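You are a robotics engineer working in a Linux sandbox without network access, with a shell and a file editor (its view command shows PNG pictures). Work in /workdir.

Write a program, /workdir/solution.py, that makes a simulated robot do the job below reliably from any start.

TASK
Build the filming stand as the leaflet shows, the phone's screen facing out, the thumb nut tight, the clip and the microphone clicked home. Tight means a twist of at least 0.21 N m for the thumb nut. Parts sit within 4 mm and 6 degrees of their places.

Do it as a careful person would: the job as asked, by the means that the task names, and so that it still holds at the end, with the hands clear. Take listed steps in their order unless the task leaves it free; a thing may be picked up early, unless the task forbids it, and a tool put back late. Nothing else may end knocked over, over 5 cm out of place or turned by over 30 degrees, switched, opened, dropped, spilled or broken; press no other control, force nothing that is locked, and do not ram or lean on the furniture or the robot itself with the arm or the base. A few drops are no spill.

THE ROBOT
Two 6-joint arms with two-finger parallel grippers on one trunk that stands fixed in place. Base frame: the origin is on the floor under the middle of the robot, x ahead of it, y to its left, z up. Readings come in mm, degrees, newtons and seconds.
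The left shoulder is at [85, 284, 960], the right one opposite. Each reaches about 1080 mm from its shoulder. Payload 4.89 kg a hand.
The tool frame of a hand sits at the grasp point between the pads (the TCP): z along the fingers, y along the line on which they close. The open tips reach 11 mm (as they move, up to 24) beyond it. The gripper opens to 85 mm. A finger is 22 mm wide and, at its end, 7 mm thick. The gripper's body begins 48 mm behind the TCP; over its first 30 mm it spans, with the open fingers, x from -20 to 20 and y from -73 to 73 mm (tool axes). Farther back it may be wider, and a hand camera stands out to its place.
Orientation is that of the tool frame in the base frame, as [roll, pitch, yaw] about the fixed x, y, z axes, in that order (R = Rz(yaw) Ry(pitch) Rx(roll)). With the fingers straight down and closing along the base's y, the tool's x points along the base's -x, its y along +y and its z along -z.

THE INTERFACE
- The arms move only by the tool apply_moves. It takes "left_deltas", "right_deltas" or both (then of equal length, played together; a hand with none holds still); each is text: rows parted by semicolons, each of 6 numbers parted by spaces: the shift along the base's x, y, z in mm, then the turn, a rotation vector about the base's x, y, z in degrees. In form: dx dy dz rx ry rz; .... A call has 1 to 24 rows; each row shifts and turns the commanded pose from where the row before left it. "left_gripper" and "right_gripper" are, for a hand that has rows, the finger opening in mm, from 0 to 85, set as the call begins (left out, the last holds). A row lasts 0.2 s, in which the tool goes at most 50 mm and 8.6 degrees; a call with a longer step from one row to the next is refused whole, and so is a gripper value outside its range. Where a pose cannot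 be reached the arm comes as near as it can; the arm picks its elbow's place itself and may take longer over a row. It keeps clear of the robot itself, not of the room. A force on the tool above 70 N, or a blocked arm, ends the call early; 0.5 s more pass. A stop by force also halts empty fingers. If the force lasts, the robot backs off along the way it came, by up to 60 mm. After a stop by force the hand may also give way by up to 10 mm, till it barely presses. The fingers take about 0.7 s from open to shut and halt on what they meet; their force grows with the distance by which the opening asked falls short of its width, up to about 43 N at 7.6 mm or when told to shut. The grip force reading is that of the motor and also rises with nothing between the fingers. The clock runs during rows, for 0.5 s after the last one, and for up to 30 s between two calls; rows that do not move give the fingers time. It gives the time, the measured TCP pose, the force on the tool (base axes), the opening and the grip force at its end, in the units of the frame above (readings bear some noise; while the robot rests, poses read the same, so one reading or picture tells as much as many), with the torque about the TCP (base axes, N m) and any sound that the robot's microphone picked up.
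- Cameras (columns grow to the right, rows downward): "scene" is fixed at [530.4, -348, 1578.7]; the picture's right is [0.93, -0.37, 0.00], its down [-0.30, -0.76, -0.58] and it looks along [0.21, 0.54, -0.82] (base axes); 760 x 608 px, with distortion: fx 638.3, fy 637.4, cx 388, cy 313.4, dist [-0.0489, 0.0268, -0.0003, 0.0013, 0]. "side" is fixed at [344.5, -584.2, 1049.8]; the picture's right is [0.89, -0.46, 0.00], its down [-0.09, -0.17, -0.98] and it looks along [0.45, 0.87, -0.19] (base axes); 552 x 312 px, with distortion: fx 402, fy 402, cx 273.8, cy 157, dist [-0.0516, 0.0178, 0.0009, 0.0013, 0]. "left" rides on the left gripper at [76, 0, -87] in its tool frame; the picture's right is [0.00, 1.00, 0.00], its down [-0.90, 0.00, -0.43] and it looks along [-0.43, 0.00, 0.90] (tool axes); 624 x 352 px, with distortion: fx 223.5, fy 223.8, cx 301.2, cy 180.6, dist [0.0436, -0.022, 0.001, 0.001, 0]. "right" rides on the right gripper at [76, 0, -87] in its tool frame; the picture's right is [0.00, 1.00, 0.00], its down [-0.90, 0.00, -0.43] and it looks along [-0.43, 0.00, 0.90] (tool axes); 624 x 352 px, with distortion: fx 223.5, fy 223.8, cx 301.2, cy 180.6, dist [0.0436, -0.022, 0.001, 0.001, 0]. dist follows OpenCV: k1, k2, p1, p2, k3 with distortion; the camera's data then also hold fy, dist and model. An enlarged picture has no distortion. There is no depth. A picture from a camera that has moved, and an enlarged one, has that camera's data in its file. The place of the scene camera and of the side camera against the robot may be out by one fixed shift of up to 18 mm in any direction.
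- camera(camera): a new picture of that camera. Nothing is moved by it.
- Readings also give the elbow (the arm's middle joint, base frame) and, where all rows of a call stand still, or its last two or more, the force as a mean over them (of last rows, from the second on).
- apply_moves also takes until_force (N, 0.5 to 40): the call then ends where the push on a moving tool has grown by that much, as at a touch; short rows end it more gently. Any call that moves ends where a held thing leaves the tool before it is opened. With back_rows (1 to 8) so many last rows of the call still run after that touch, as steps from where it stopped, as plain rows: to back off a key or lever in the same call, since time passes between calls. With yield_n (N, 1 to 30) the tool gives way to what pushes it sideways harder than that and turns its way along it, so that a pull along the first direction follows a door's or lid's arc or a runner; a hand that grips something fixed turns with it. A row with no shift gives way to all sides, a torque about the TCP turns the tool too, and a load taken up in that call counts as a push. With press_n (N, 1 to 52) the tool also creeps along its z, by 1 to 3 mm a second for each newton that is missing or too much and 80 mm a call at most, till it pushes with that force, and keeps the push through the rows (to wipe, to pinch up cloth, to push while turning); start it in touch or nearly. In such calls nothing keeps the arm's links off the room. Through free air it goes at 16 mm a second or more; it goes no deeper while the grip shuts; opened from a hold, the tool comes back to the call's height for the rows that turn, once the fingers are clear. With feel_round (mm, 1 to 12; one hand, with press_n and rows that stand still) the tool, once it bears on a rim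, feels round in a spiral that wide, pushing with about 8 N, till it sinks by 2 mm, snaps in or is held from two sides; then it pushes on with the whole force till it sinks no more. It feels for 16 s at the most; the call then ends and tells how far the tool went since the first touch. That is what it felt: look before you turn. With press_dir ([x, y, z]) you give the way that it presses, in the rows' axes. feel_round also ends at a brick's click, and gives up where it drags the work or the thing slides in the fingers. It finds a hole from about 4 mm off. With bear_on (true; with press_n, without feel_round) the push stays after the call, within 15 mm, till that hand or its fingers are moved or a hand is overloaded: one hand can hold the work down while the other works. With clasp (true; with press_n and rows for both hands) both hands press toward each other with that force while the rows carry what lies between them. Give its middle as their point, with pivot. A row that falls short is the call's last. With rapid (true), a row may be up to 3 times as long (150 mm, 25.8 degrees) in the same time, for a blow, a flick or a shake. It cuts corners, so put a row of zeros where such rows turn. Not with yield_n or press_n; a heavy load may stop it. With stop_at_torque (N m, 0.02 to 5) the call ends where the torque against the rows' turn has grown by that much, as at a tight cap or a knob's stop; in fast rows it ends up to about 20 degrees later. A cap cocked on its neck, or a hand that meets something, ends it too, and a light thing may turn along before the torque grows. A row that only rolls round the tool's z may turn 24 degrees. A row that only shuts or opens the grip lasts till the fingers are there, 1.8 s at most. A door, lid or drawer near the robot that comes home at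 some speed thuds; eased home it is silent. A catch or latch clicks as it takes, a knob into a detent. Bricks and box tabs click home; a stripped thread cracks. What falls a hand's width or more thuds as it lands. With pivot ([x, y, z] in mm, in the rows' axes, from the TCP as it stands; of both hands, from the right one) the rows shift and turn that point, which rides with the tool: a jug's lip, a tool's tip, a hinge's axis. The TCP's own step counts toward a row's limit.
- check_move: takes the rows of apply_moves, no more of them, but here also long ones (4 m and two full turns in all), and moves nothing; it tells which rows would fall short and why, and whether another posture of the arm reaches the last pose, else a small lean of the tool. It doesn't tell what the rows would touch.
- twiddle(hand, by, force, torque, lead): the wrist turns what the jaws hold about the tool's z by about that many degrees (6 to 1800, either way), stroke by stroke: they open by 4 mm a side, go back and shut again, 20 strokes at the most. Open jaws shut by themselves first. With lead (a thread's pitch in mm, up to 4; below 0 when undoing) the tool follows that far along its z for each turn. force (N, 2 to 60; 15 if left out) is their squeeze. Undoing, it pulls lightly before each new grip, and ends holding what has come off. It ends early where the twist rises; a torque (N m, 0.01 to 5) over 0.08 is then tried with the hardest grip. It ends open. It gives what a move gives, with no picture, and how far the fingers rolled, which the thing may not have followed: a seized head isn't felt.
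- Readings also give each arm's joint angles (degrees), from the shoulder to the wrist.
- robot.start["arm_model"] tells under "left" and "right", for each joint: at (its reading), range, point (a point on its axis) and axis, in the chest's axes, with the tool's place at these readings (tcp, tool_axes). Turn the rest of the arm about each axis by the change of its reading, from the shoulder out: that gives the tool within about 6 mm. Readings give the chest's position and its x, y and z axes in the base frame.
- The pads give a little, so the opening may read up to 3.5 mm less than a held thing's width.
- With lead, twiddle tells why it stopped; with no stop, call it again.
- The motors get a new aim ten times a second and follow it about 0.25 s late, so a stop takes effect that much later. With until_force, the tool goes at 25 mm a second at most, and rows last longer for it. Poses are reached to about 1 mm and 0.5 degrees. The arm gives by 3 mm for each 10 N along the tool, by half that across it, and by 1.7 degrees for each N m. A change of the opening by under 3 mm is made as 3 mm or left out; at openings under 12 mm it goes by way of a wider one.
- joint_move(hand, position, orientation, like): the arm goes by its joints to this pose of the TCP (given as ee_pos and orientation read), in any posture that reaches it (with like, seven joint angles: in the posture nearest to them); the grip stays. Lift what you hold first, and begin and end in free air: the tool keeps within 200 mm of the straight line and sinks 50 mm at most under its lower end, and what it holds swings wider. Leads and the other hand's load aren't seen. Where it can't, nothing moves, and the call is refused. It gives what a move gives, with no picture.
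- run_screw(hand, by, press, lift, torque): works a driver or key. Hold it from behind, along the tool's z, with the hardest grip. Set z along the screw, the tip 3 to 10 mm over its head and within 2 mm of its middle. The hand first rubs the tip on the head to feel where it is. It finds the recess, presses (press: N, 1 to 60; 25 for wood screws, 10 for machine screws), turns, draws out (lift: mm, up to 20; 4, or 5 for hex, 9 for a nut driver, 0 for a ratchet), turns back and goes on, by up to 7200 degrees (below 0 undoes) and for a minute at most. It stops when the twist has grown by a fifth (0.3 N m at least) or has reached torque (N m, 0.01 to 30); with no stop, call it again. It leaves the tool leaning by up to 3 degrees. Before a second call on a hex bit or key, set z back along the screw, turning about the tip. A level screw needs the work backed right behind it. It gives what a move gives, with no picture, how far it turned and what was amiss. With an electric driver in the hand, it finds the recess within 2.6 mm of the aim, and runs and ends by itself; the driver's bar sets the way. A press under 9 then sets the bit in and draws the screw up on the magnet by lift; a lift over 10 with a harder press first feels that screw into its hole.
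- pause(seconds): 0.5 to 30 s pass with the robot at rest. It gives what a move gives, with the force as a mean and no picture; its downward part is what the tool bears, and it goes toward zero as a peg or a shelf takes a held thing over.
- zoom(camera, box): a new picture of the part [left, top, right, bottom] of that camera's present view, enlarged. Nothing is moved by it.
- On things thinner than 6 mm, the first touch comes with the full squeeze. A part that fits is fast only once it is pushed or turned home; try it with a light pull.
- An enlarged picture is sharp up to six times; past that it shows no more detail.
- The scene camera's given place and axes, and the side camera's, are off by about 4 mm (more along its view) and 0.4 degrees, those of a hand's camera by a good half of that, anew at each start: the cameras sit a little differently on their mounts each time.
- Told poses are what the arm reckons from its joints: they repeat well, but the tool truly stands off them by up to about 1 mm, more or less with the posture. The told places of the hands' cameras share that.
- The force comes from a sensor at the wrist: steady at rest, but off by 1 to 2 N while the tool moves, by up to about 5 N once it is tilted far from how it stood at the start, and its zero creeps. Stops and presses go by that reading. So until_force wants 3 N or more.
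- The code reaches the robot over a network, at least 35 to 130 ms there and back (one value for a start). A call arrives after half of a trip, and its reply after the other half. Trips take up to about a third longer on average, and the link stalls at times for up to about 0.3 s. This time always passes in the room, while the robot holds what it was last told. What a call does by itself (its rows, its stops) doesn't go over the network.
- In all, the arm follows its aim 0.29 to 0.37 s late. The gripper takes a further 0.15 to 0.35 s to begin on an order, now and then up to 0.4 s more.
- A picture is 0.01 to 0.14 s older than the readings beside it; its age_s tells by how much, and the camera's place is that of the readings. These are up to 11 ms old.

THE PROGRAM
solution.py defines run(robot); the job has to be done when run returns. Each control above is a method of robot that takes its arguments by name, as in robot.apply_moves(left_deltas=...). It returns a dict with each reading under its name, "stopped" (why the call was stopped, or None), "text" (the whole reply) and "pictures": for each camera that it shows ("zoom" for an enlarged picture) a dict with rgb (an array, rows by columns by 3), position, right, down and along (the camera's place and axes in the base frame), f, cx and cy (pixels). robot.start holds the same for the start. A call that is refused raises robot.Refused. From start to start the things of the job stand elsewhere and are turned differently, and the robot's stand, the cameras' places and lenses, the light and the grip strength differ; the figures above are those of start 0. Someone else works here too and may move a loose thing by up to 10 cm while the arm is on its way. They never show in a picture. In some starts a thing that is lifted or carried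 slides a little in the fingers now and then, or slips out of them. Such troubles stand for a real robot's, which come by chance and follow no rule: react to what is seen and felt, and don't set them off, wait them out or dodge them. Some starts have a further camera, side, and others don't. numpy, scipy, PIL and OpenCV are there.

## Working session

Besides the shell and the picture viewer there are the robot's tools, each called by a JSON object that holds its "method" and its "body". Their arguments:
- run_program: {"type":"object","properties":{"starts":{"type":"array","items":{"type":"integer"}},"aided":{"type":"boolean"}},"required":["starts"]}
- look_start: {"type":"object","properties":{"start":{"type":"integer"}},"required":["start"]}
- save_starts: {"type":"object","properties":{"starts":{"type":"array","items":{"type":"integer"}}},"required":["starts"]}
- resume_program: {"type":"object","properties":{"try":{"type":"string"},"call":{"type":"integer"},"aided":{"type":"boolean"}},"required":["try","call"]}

Start 0 reads:
time: 0.0
left_ee_pos: [541.3, 370.4, 1085.9]
left_orientation: [-179.9, 0.0, -180.0]
left_wrist_force: [0.0, 0.0, 0.0]
left_ft_torque: [0.0, 0.0, 0.0]
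left_width: 85.2
left_finger_force: 0.2
left_joint angles: [-10.2, -3.1, 0.0, 101.4, 98.2, 89.9, -10.3]
left_elbow: [39.0, 408.8, 1384.0]
right_ee_pos: [545.6, -127.3, 1040.5]
right_orientation: [180.0, 0.0, 180.0]
right_wrist_force: [0.0, 0.0, 0.0]
right_ft_torque: [0.0, 0.0, 0.0]
right_width: 85.2
right_finger_force: 0.1
right_joint angles: [17.4, 9.6, 0.0, 94.6, 104.3, 90.0, 17.4]
right_elbow: [125.9, -391.8, 1379.2]
chest position: [0.0, -0.1, 960.0]
chest axes: [[1.0, -0.0004, 0.0], [0.0004, 1.0, 0.0], [0.0, 0.0, 1.0]]
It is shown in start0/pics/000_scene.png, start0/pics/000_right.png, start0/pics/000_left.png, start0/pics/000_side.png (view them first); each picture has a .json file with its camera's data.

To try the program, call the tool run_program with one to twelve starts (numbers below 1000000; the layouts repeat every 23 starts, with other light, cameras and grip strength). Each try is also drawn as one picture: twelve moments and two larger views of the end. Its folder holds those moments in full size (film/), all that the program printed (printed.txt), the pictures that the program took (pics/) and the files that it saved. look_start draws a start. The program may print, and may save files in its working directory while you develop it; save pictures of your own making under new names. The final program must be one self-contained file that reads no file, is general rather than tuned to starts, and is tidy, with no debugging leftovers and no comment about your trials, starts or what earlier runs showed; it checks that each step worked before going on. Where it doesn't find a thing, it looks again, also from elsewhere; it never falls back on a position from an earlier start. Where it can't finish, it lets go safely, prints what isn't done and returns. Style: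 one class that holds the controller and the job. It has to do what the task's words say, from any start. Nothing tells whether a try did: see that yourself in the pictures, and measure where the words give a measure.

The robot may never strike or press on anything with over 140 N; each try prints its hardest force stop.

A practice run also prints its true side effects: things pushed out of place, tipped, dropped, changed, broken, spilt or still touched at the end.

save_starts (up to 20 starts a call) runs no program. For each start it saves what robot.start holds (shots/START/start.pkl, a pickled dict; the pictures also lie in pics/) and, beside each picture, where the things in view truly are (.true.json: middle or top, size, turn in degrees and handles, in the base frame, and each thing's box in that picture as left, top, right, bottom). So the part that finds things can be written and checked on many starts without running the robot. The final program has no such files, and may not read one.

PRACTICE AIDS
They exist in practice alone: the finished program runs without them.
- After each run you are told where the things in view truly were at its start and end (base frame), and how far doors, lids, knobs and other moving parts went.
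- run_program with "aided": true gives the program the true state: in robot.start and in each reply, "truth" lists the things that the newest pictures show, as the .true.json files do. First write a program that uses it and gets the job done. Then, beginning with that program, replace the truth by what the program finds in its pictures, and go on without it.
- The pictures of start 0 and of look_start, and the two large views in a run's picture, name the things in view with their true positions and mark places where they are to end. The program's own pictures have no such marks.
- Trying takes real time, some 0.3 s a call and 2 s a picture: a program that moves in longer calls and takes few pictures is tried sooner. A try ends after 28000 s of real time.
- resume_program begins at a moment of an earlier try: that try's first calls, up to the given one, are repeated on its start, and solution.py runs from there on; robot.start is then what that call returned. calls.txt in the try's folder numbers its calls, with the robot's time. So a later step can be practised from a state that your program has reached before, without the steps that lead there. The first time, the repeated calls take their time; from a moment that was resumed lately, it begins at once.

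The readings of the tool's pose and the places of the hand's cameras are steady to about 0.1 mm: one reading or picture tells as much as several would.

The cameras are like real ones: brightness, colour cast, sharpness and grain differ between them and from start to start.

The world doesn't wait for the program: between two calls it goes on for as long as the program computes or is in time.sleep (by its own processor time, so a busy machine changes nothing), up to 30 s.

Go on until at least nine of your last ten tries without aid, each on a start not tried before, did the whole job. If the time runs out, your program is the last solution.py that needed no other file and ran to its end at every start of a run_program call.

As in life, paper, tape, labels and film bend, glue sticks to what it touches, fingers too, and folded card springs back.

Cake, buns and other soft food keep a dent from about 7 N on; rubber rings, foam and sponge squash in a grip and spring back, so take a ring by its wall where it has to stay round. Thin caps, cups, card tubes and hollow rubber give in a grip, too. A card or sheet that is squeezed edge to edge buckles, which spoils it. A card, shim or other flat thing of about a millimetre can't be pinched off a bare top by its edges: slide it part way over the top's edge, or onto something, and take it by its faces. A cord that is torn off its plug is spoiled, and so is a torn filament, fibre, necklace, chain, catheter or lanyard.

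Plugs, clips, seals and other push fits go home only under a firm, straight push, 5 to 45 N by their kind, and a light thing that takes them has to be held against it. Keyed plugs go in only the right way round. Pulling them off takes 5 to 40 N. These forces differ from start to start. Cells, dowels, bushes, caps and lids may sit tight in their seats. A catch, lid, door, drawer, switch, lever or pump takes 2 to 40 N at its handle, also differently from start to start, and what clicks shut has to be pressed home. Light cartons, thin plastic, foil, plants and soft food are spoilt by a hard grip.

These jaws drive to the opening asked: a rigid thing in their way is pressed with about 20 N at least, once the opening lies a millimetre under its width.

```bash
cd /workdir; ls -laR . | head -50; for f in start0/pics/*.json; do echo $f; cat $f; echo; done; nproc; free -g; python3 -c "import cv2, scipy, numpy; print(cv2.__version__, scipy.__version__, numpy.__version__)"; python3 --version; pip list 2>/dev/null
```

```text
.:
total 16
drwxr-xr-x  4 agent agent 4096 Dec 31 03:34 .
drwxr-xr-x 22 root  root  4096 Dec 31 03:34 ..
drwxr-xr-x  2 agent agent 4096 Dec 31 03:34 pics
drwxr-xr-x  3 agent agent 4096 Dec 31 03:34 start0

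./pics:
total 8
drwxr-xr-x 2 agent agent 4096 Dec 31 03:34 .
drwxr-xr-x 4 agent agent 4096 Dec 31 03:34 ..

./start0:
total 12
drwxr-xr-x 3 agent agent 4096 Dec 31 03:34 .
drwxr-xr-x 4 agent agent 4096 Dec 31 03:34 ..
drwxr-xr-x 2 agent agent 4096 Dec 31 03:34 pics

./start0/pics:
total 1412
drwxr-xr-x 2 agent agent   4096 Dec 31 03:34 .
drwxr-xr-x 3 agent agent   4096 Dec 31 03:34 ..
-rw-r--r-- 1 agent agent    269 Jan  1  1970 000_left.json
-rw-r--r-- 1 agent agent 283424 Jan  1  1970 000_left.png
-rw-r--r-- 1 agent agent    269 Jan  1  1970 000_right.json
-rw-r--r-- 1 agent agent 287001 Jan  1  1970 000_right.png
-rw-r--r-- 1 agent agent    276 Jan  1  1970 000_scene.json
-rw-r--r-- 1 agent agent 594920 Jan  1  1970 000_scene.png
-rw-r--r-- 1 agent agent    274 Jan  1  1970 000_side.json
-rw-r--r-- 1 agent agent 242781 Jan  1  1970 000_side.png
start0/pics/000_left.json
{"position": [465.7, 370.7, 1172.9], "right": [-0.0001, 1.0, -0.001], "down": [0.9027, 0.0005, 0.4301], "along": [0.4301, -0.0008, -0.9027], "f": 223.5, "cx": 301.2, "cy": 180.6, "fy": 223.8, "dist": [0.0436, -0.022, 0.001, 0.001, 0], "model": "radial", "age_s": 0.018}
start0/pics/000_right.json
{"position": [469.9, -126.4, 1126.3], "right": [-0.0007, 1.0, 0.0009], "down": [0.9025, 0.0003, 0.4306], "along": [0.4306, 0.0011, -0.9025], "f": 223.5, "cx": 301.2, "cy": 180.6, "fy": 223.8, "dist": [0.0436, -0.022, 0.001, 0.001, 0], "model": "radial", "age_s": 0.046}
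start0/pics/000_scene.json
{"position": [530.4, -348.0, 1578.7], "right": [0.9287, -0.3708, 0.0], "down": [-0.3029, -0.7586, -0.5769], "along": [0.2139, 0.5358, -0.8168], "f": 638.3, "cx": 388.0, "cy": 313.4, "fy": 637.4, "dist": [-0.0489, 0.0268, -0.0003, 0.0013, 0], "model": "radial", "age_s": 0.071}
start0/pics/000_side.json
{"position": [344.5, -584.2, 1049.8], "right": [0.8868, -0.4622, 0.0], "down": [-0.0887, -0.1702, -0.9814], "along": [0.4536, 0.8703, -0.192], "f": 402.0, "cx": 273.8, "cy": 157.0, "fy": 402.0, "dist": [-0.0516, 0.0178, 0.0009, 0.0013, 0], "model": "radial", "age_s": 0.087}
2
               total        used        free      shared  buff/cache   available
Mem:               3           0           3           0           0           3
Swap:              0           0           0
4.12.0 1.16.1 2.3.5
Python 3.13.15
```

View /workdir/start0/pics/000_scene.png

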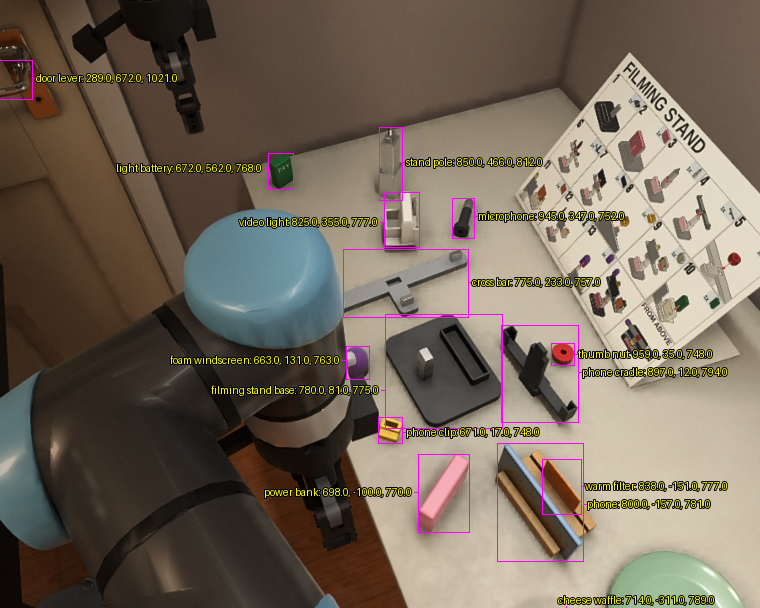

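View /workdir/start0/pics/000_right.png

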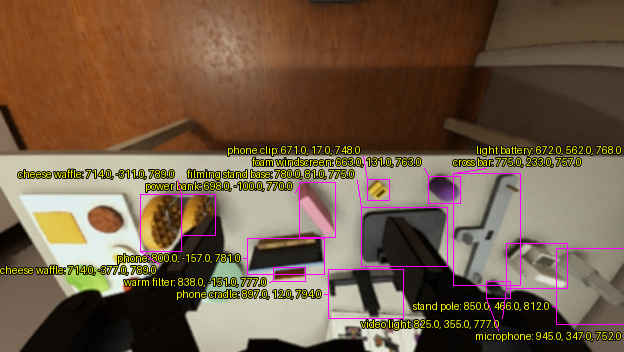

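View /workdir/start0/pics/000_left.png

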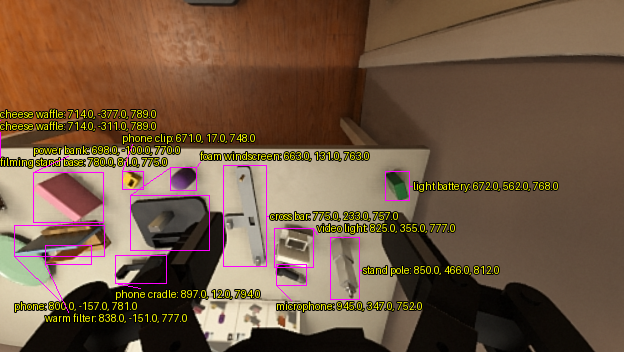

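View /workdir/start0/pics/000_side.png

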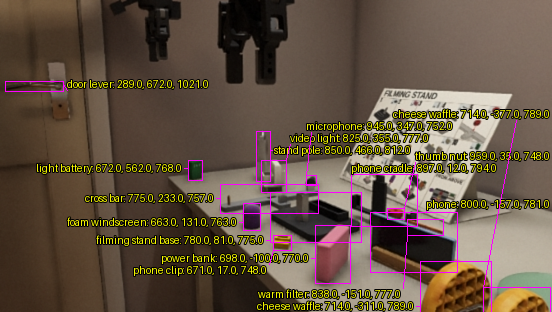

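{"method": "save_starts", "body": {"starts": [0,1,2,3,4,5,6,7,8,9,10,11]}}

```text
shots/0: start.pkl, pics/000_scene.true.json, pics/000_right.true.json, pics/000_left.true.json, pics/000_side.true.json
shots/1: start.pkl, pics/000_scene.true.json, pics/000_right.true.json, pics/000_left.true.json, pics/000_side.true.json
shots/2: start.pkl, pics/000_scene.true.json, pics/000_right.true.json, pics/000_left.true.json, pics/000_side.true.json
shots/3: start.pkl, pics/000_scene.true.json, pics/000_right.true.json, pics/000_left.true.json, pics/000_side.true.json
shots/4: start.pkl, pics/000_scene.true.json, pics/000_right.true.json, pics/000_left.true.json, pics/000_side.true.json
shots/5: start.pkl, pics/000_scene.true.json, pics/000_right.true.json, pics/000_left.true.json, pics/000_side.true.json
shots/6: start.pkl, pics/000_scene.true.json, pics/000_right.true.json, pics/000_left.true.json, pics/000_side.true.json
shots/7: start.pkl, pics/000_scene.true.json, pics/000_right.true.json, pics/000_left.true.json, pics/000_side.true.json
shots/8: start.pkl, pics/000_scene.true.json, pics/000_right.true.json, pics/000_left.true.json, pics/000_side.true.json
shots/9: start.pkl, pics/000_scene.true.json, pics/000_right.true.json, pics/000_left.true.json, pics/000_side.true.json
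shots/10: start.pkl, pics/000_scene.true.json, pics/000_right.true.json, pics/000_left.true.json, pics/000_side.true.json
shots/11: start.pkl, pics/000_scene.true.json, pics/000_right.true.json, pics/000_left.true.json, pics/000_side.true.json
```

```bash
cd /workdir; ls -R shots | head -40; cat shots/0/pics/*scene*.true.json
```

```text
shots:
0
1
10
11
2
3
4
5
6
7
8
9

shots/0:
pics
start.pkl

shots/0/pics:
000_left.json
000_left.png
000_left.true.json
000_right.json
000_right.png
000_right.true.json
000_scene.json
000_scene.png
000_scene.true.json
000_side.json
000_side.png
000_side.true.json

shots/1:
pics
start.pkl

shots/1/pics:
000_left.json
000_left.png
000_left.true.json
{"time_s": 0.0, "things": [{"name": "filming stand base", "centre": [780.0, 81.0, 775.0], "size": [160.0, 125.0, 71.0], "yaw": 95.0, "tilt": 0, "foot_top_z": [740.0, 811.0], "box": [385, 314, 502, 428]}, {"name": "power bank", "centre": [698.0, -100.0, 770.0], "size": [92.0, 22.0, 60.0], "yaw": -146.0, "tilt": 0, "foot_top_z": [740.0, 800.0], "box": [418, 454, 469, 532]}, {"name": "stand pole", "centre": [850.0, 466.0, 812.0], "size": [40.0, 32.0, 144.0], "yaw": 47.0, "tilt": 0, "foot_top_z": [740.0, 884.0], "box": [379, 127, 402, 200]}, {"name": "cross bar", "centre": [775.0, 233.0, 757.0], "size": [266.0, 79.0, 34.0], "yaw": 4.0, "tilt": 0, "foot_top_z": [740.0, 774.0], "box": [343, 249, 468, 317]}, {"name": "phone cradle", "centre": [897.0, 12.0, 794.0], "size": [156.0, 28.0, 109.0], "yaw": 97.0, "tilt": 0, "foot_top_z": [740.0, 849.0], "box": [501, 325, 578, 422]}, {"name": "phone", "centre": [800.0, -157.0, 781.0], "size": [147.0, 8.0, 71.0], "yaw": -81.0, "tilt": 0, "foot_top_z": [746.0, 817.0], "box": [497, 443, 583, 561]}, {"name": "video light", "centre": [825.0, 355.0, 777.0], "size":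 [76.0, 55.0, 74.0], "yaw": 71.0, "tilt": 0, "foot_top_z": [740.0, 814.0], "box": [384, 192, 419, 247]}, {"name": "light battery", "centre": [672.0, 562.0, 768.0], "size": [38.0, 20.0, 56.0], "yaw": -156.0, "tilt": 0, "foot_top_z": [740.0, 796.0], "box": [268, 153, 293, 189]}, {"name": "warm filter", "centre": [838.0, -151.0, 777.0], "size": [64.0, 3.0, 62.0], "yaw": -81.0, "tilt": 3, "foot_top_z": [746.0, 808.0], "box": [542, 459, 581, 514]}, {"name": "foam windscreen", "centre": [663.0, 131.0, 763.0], "size": [36.0, 36.0, 47.0], "yaw": -74.0, "tilt": 0, "foot_top_z": [740.0, 787.0], "box": [346, 346, 369, 379]}, {"name": "thumb nut", "centre": [959.0, 35.0, 748.0], "size": [32.0, 32.0, 17.0], "yaw": -56.0, "tilt": 0, "foot_top_z": [740.0, 757.0], "box": [551, 343, 574, 365]}, {"name": "phone clip", "centre": [671.0, 17.0, 748.0], "size": [28.0, 27.0, 16.0], "yaw": -40.0, "tilt": 0, "foot_top_z": [740.0, 756.0], "box": [378, 417, 402, 443]}, {"name": "microphone", "centre": [945.0, 347.0, 752.0], "size": [28.0, 28.0, 84.0], "yaw": 53.0, "tilt": 95, "foot_top_z": [734.0, 769.0], "box": [452, 198, 474, 238]}, {"name": "cheese waffle", "centre": [714.0, -311.0, 789.0], "corners": [[667.0, -319.0, 787.0], [761.0, -319.0, 792.0], [761.0, -303.0, 791.0], [667.0, -303.0, 787.0]], "top_z": 837.0, "box": [558, 628, 574, 631]}, {"name": "cheese waffle", "centre": [714.0, -377.0, 789.0], "corners": [[667.0, -385.0, 787.0], [761.0, -385.0, 792.0], [761.0, -369.0, 791.0], [667.0, -369.0, 787.0]], "top_z": 837.0}, {"name": "door lever", "centre": [289.0, 672.0, 1021.0], "handles": [[258.0, 594.0, 1022.0]], "moves": "turns", "axis": [0.0, -1.0, 0.0], "pivot": [328.0, 652.0, 1020.0], "now": -0.0, "shut_open": [0.0, 40.0], "box": [-8, 60, 32, 99]}]}
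```

```bash
cd /workdir; cat > solution.py <<'EOF'
import numpy as np
def run(robot):
    s = robot.start
    print({k:(v if k not in('pictures',) else list(v)) for k,v in s.items()})
    print(dir(robot))
    r = robot.zoom(camera='scene', box=[500,40,760,400])
    print(r['text'])
    print({k:(v.shape if k=='rgb' else v) for k,v in r['pictures']['zoom'].items()})
    for b in ([570,40,700,170],[630,130,760,260],[510,110,640,240],[560,190,690,320],[630,190,760,320],[570,270,700,400]):
        robot.zoom(camera='scene', box=b)
    for b in ([340,290,520,440],[330,230,480,330],[360,120,490,260],[490,310,600,430],[480,430,610,570],[330,330,430,450]):
        robot.zoom(camera='scene', box=b)
    robot.zoom(camera='side', box=[360,80,520,230])
EOF
python3 -c "
import pickle
s=pickle.load(open('shots/0/start.pkl','rb'))
for k,v in s.items():
    if k!='pictures': print(k,v)
"
```

```text
stopped None
text time: 0.0
left_ee_pos: [541.3, 370.4, 1085.9]
left_orientation: [-179.9, 0.0, -180.0]
left_wrist_force: [0.0, 0.0, 0.0]
left_ft_torque: [0.0, 0.0, 0.0]
left_width: 85.2
left_finger_force: 0.2
left_joint angles: [-10.2, -3.1, 0.0, 101.4, 98.2, 89.9, -10.3]
left_elbow: [39.0, 408.8, 1384.0]
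right_ee_pos: [545.6, -127.3, 1040.5]
right_orientation: [180.0, 0.0, 180.0]
right_wrist_force: [0.0, 0.0, 0.0]
right_ft_torque: [0.0, 0.0, 0.0]
right_width: 85.2
right_finger_force: 0.1
right_joint angles: [17.4, 9.6, 0.0, 94.6, 104.3, 90.0, 17.4]
right_elbow: [125.9, -391.8, 1379.2]
chest position: [0.0, -0.1, 960.0]
chest axes: [[1.0, -0.0004, 0.0], [0.0004, 1.0, 0.0], [0.0, 0.0, 1.0]]
time 0.0
left_ee_pos [541.3, 370.4, 1085.9]
left_orientation [-179.9, 0.0, -180.0]
left_wrist_force [0.0, 0.0, 0.0]
left_ft_torque [0.0, 0.0, 0.0]
left_width 85.2
left_finger_force 0.2
left_joint angles [-10.2, -3.1, 0.0, 101.4, 98.2, 89.9, -10.3]
left_elbow [39.0, 408.8, 1384.0]
right_ee_pos [545.6, -127.3, 1040.5]
right_orientation [180.0, 0.0, 180.0]
right_wrist_force [0.0, 0.0, 0.0]
right_ft_torque [0.0, 0.0, 0.0]
right_width 85.2
right_finger_force 0.1
right_joint angles [17.4, 9.6, 0.0, 94.6, 104.3, 90.0, 17.4]
right_elbow [125.9, -391.8, 1379.2]
chest position [0.0, -0.1, 960.0]
chest axes [[1.0, -0.0004, 0.0], [0.0004, 1.0, 0.0], [0.0, 0.0, 1.0]]
arm_model {'left': {'at': [-10.25, -3.12, 0.0, 101.38, 98.23, 89.93, -10.27], 'range': [[-170.0, 170.0], [-95.0, 112.0], [0.0, 0.0], [2.0, 164.0], [-66.0, 273.0], [-170.0, 170.0], [-175.0, 175.0]], 'point': [[60.0, 420.0, 0.0], [84.6, 284.2, 0.0], [84.6, 284.2, 0.0], [38.5, 409.0, 424.4], [420.2, 478.0, 368.1], [442.8, 353.0, 368.1], [541.2, 370.7, 268.0]], 'axis': [[0.0, 0.0, -1.0], [-0.1779, 0.984, 0.0], [0.0, 0.0, 0.0], [-0.1779, 0.984, 0.0], [0.1779, -0.984, 0.0], [0.984, 0.1779, -0.0005], [0.0003, 0.0013, 1.0]], 'slides': [False, False, False, False, False, False, False], 'tcp': [541.2, 370.5, 126.0], 'tool_axes': [[-1.0, 0.0004, 0.0003], [0.0004, 1.0, -0.0013], [-0.0003, -0.0013, -1.0]]}, 'right': {'at': [17.43, 9.63, 0.0, 94.61,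 104.25, 89.99, 17.42], 'range': [[-170.0, 170.0], [-95.0, 112.0], [0.0, 0.0], [2.0, 164.0], [-66.0, 273.0], [-170.0, 170.0], [-175.0, 175.0]], 'point': [[60.0, -420.0, 0.0], [18.7, -288.3, 0.0], [18.7, -288.3, 0.0], [125.7, -392.0, 419.0], [488.2, -278.3, 322.6], [450.2, -157.1, 322.6], [545.6, -127.1, 222.6]], 'axis': [[0.0, 0.0, 1.0], [-0.2995, 0.9541, 0.0], [0.0, 0.0, 0.0], [-0.2995, 0.9541, 0.0], [0.2995, -0.9541, 0.0], [-0.9541, -0.2995, -0.0002], [0.0001, 0.0003, -1.0]], 'slides': [False, False, False, False, False, False, False], 'tcp': [545.7, -127.1, 80.6], 'tool_axes': [[-1.0, -0.0001, -0.0001], [-0.0001, 1.0, 0.0003], [0.0001, 0.0003, -1.0]]}}
```

{"method": "run_program", "body": {"starts": [0], "aided": true}}

```text
start 0: the program ran to its end; ended at 1 s after 14 calls; force stops 0; side effects: none; picture: runs/002_start0/film.png
truly, at the start (base frame, mm): filming stand base middle [780.0, 81.0, 775.0], turned 95.0 degrees; power bank middle [698.0, -100.0, 770.0], turned -146.0 degrees; stand pole middle [850.0, 466.0, 812.0], turned 47.0 degrees; cross bar middle [775.0, 233.0, 757.0], turned 4.0 degrees; phone cradle middle [897.0, 12.0, 794.0], turned 97.0 degrees; phone middle [800.0, -157.0, 781.0], turned -81.0 degrees; video light middle [825.0, 355.0, 777.0], turned 71.0 degrees; light battery middle [672.0, 562.0, 768.0], turned -156.0 degrees; warm filter middle [838.0, -151.0, 777.0], turned -81.0 degrees; foam windscreen middle [663.0, 131.0, 763.0], turned -74.0 degrees; thumb nut middle [959.0, 35.0, 748.0], turned -56.0 degrees; phone clip middle [671.0, 17.0, 748.0], turned -40.0 degrees; microphone middle [945.0, 347.0, 752.0], turned 53.0 degrees; cheese waffle middle [714.0, -311.0, 789.0]; cheese waffle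 middle [714.0, -377.0, 789.0]; door lever middle [289.0, 672.0, 1021.0], turned to -0.0 degrees (shut 0.0, open 40.0)
truly, at the end (base frame, mm): filming stand base middle [780.0, 81.0, 775.0], turned 95.0 degrees; power bank middle [698.0, -100.0, 770.0], turned -146.0 degrees; stand pole middle [850.0, 466.0, 812.0], turned 47.0 degrees; cross bar middle [775.0, 233.0, 757.0], turned 4.0 degrees; phone cradle middle [897.0, 12.0, 794.0], turned 97.0 degrees; phone middle [800.0, -157.0, 781.0], turned -81.0 degrees; video light middle [825.0, 355.0, 777.0], turned 71.0 degrees; light battery middle [672.0, 562.0, 768.0], turned -156.0 degrees; warm filter middle [838.0, -151.0, 777.0], turned -81.0 degrees; foam windscreen middle [663.0, 131.0, 763.0], turned -74.0 degrees; thumb nut middle [959.0, 35.0, 748.0], turned -56.0 degrees; phone clip middle [671.0, 17.0, 748.0], turned -40.0 degrees; microphone middle [945.0, 347.0, 752.0], turned 53.0 degrees; cheese waffle middle [714.0, -311.0, 789.0]; cheese waffle middle [714.0, -377.0, 789.0]; door lever middle [289.0, 672.0, 1021.0], turned to -0.0 degrees (shut 0.0, open 40.0)
truly, parts that move: door lever turns from 0 (shut) to 40 (open) degrees: -0 at the start, -0 to -0 on the way, -0 at the end
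67.0, -369.0, 787.0]], 'top_z': 837.0}, {'name': 'door lever', 'centre': [289.0, 672.0, 1021.0], 'handles': [[258.0, 594.0, 1022.0]], 'moves': 'turns', 'axis': [0.0, -1.0, 0.0], 'pivot': [328.0, 652.0, 1020.0], 'now': -0.0, 'shut_open': [0.0, 40.0]}], 'pictures': ['scene', 'right', 'left', 'side'], 'arm_model': {'left': {'at': [-10.25, -3.12, 0.0, 101.38, 98.23, 89.93, -10.27], 'range': [[-170.0, 170.0], [-95.0, 112.0], [0.0, 0.0], [2.0, 164.0], [-66.0, 273.0], [-170.0, 170.0], [-175.0, 175.0]], 'point': [[60.0, 420.0, 0.0], [84.6, 284.2, 0.0], [84.6, 284.2, 0.0], [38.5, 409.0, 424.4], [420.2, 478.0, 368.1], [442.8, 353.0, 368.1], [541.2, 370.7, 268.0]], 'axis': [[0.0, 0.0, -1.0], [-0.1779, 0.984, 0.0], [0.0, 0.0, 0.0], [-0.1779, 0.984, 0.0], [0.1779, -0.984, 0.0], [0.984, 0.1779, -0.0005], [0.0003, 0.0013, 1.0]], 'slides': [False, False, False, False, False, False, False], 'tcp': [541.2, 370.5, 126.0], 'tool_axes': [[-1.0, 0.0004, 0.0003], [0.0004, 1.0, -0.0013], [-0.0003, -0.0013, -1.0]]}, 'right': {'at': [17.43, 9.63, 0.0, 94.61, 104.25, 89.99, 17.42], 'range': [[-170.0, 170.0], [-95.0, 112.0], [0.0, 0.0], [2.0, 164.0], [-66.0, 273.0], [-170.0, 170.0], [-175.0, 175.0]], 'point': [[60.0, -420.0, 0.0], [18.7, -288.3, 0.0], [18.7, -288.3, 0.0], [125.7, -392.0, 419.0], [488.2, -278.3, 322.6], [450.2, -157.1, 322.6], [545.6, -127.1, 222.6]], 'axis': [[0.0, 0.0, 1.0], [-0.2995, 0.9541, 0.0], [0.0, 0.0, 0.0], [-0.2995, 0.9541, 0.0], [0.2995, -0.9541, 0.0], [-0.9541, -0.2995, -0.0002], [0.0001, 0.0003, -1.0]], 'slides': [False, False, False, False, False, False, False], 'tcp': [545.7, -127.1, 80.6], 'tool_axes': [[-1.0, -0.0001, -0.0001], [-0.0001, 1.0, 0.0003], [0.0001, 0.0003, -1.0]]}}}
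['Refused', '__class__', '__copy__', '__deepcopy__', '__delattr__', '__dict__', '__dir__', '__doc__', '__eq__', '__firstlineno__', '__format__', '__ge__', '__getattr__', '__getattribute__', '__getstate__', '__gt__', '__hash__', '__init__', '__init_subclass__', '__le__', '__lt__', '__module__', '__ne__', '__new__', '__reduce__', '__reduce_ex__', '__repr__', '__setattr__', '__sizeof__', '__static_attributes__', '__str__', '__subclasshook__', '__weakref__', '_answer', '_n', 'start']
1.66 times; it has an f, cx and cy of its own
{'position': array([ 530.4, -348. , 1578.7]), 'right': array([ 0.9287, -0.3708,  0.    ]), 'down': array([-0.3029, -0.7586, -0.5769]), 'along': array([ 0.2139,  0.5358, -0.8168]), 'f': 1057.3, 'cx': 90.7, 'cy': 461.0, 'age_s': 0.084, 'rgb': (607, 760, 3)}
```

```bash
cd /workdir; ls runs/*; ls runs/002_start0/pics; cat runs/002_start0/calls.txt
```

```text
calls.txt
film
film.png
pics
printed.txt
solution.py
000_left.json
000_left.png
000_right.json
000_right.png
000_scene.json
000_scene.png
000_side.json
000_side.png
001_zoom.json
001_zoom.png
002_zoom.json
002_zoom.png
003_zoom.json
003_zoom.png
004_zoom.json
004_zoom.png
005_zoom.json
005_zoom.png
006_zoom.json
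006_zoom.png
007_zoom.json
007_zoom.png
008_zoom.json
008_zoom.png
009_zoom.json
009_zoom.png
010_zoom.json
010_zoom.png
011_zoom.json
011_zoom.png
012_zoom.json
012_zoom.png
013_zoom.json
013_zoom.png
014_zoom.json
014_zoom.png
1 0.1 s zoom
2 0.2 s zoom
3 0.2 s zoom
4 0.6 s zoom
5 0.6 s zoom
6 0.7 s zoom
7 0.8 s zoom
8 0.9 s zoom
9 0.9 s zoom
10 1.0 s zoom
11 1.1 s zoom
12 1.2 s zoom
13 1.3 s zoom
14 1.4 s zoom
```

View /workdir/runs/002_start0/pics/001_zoom.png

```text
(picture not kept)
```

View /workdir/runs/002_start0/pics/002_zoom.png

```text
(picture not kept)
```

View /workdir/runs/002_start0/pics/008_zoom.png

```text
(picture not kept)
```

```bash
cd /workdir; mkdir -p dev; cat > dev/u.py <<'EOF'
import json, numpy as np, cv2, pickle, glob, os
from PIL import Image
def load(p):
    p=p.replace('.png','').replace('.json','')
    d=json.load(open(p+'.json')); d['rgb']=np.array(Image.open(p+'.png').convert('RGB'))
    for k in('position','right','down','along'): d[k]=np.array(d[k],float)
    return d
def proj(c,P):
    P=np.asarray(P,float); q=P-c['position']
    z=q@c['along']; x=q@c['right']/z; y=q@c['down']/z
    if c.get('dist') is not None:
        k1,k2,p1,p2,k3=c['dist']; r2=x*x+y*y; s=1+k1*r2+k2*r2*r2+k3*r2**3
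        x,y=x*s+2*p1*x*y+p2*(r2+2*x*x), y*s+p1*(r2+2*y*y)+2*p2*x*y
    return np.stack([c['f']*x+c['cx'], c.get('fy',c['f'])*y+c['cy']],-1)
def ray(c,uv):
    uv=np.asarray(uv,float)
    x=(uv[...,0]-c['cx'])/c['f']; y=(uv[...,1]-c['cy'])/c.get('fy',c['f'])
    if c.get('dist') is not None:
        k1,k2,p1,p2,k3=c['dist']; x0,y0=x,y
        for _ in range(10):
            r2=x*x+y*y; s=1+k1*r2+k2*r2*r2+k3*r2**3
            x,y=(x0-2*p1*x*y-p2*(r2+2*x*x))/s,(y0-p1*(r2+2*y*y)-2*p2*x*y)/s
    return x[...,None]*c['right']+y[...,None]*c['down']+c['along']
def atz(c,uv,z):
    d=ray(c,uv); t=(z-c['position'][2])/d[...,2]
    return c['position']+d*t[...,None]
def tri(cs,uvs):
    A=np.zeros((3,3));b=np.zeros(3)
    for c,uv in zip(cs,uvs):
        d=ray(c,uv); d=d/np.linalg.norm(d); M=np.eye(3)-np.outer(d,d); A+=M; b+=M@c['position']
    return np.linalg.solve(A,b)
def save(p,a): Image.fromarray(np.clip(a,0,255).astype(np.uint8)).save(p)
EOF
cat > dev/leaf.py <<'EOF'
import sys; sys.path.insert(0,'dev')
from u import *
d='runs/002_start0/pics/'
c=load(d+'001_zoom')
corn=np.array([[495,23],[790,355],[497,584],[301,265]],float)
# TL, TR(out of picture: estimate), BR, BL
BL=atz(c,corn[3],740);BR=atz(c,corn[2],740)
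print(BL,BR,np.linalg.norm(BL-BR))
ex=(BR-BL)/np.linalg.norm(BR-BL)
r=ray(c,corn[0]); t=((BL-c['position'])@ex)/(r@ex); TL=c['position']+t*r
print(TL,np.linalg.norm(TL-BL))
W=np.linalg.norm(BL-BR);H=np.linalg.norm(TL-BL);ey=(BL-TL)/H
s=5.5
g=np.stack(np.meshgrid(np.arange(int(W*s))/s,np.arange(int(H*s))/s),-1)
P=TL+g[...,:1]*ex+g[...,1:]*ey
out=np.zeros(P.shape,np.uint8)
for i in range(1,8):
    c=load(d+'%03d_zoom'%i); uv=proj(c,P).astype(np.float32)
    im=cv2.remap(c['rgb'],uv[...,0],uv[...,1],cv2.INTER_CUBIC)
    m=(uv[...,0]>1)&(uv[...,0]<758)&(uv[...,1]>1)&(uv[...,1]<605)
    out[m]=im[m]
out=np.clip(out*1.25,0,255)
save('dev/leaf.png',out); print(out.shape)
h,w=out.shape[:2]
save('dev/leaf_a.png',out[:,:w//2+100]);save('dev/leaf_b.png',out[:,w//2-200:])
EOF
python3 dev/leaf.py
```

```text
[1067.71682227  364.0647104   740.        ] [1038.55025951  -58.54633905  740.        ] 423.61632109051675
[1218.42693114  353.66343041 1006.27773429] 306.14629724876636
(1683, 2329, 3)
```

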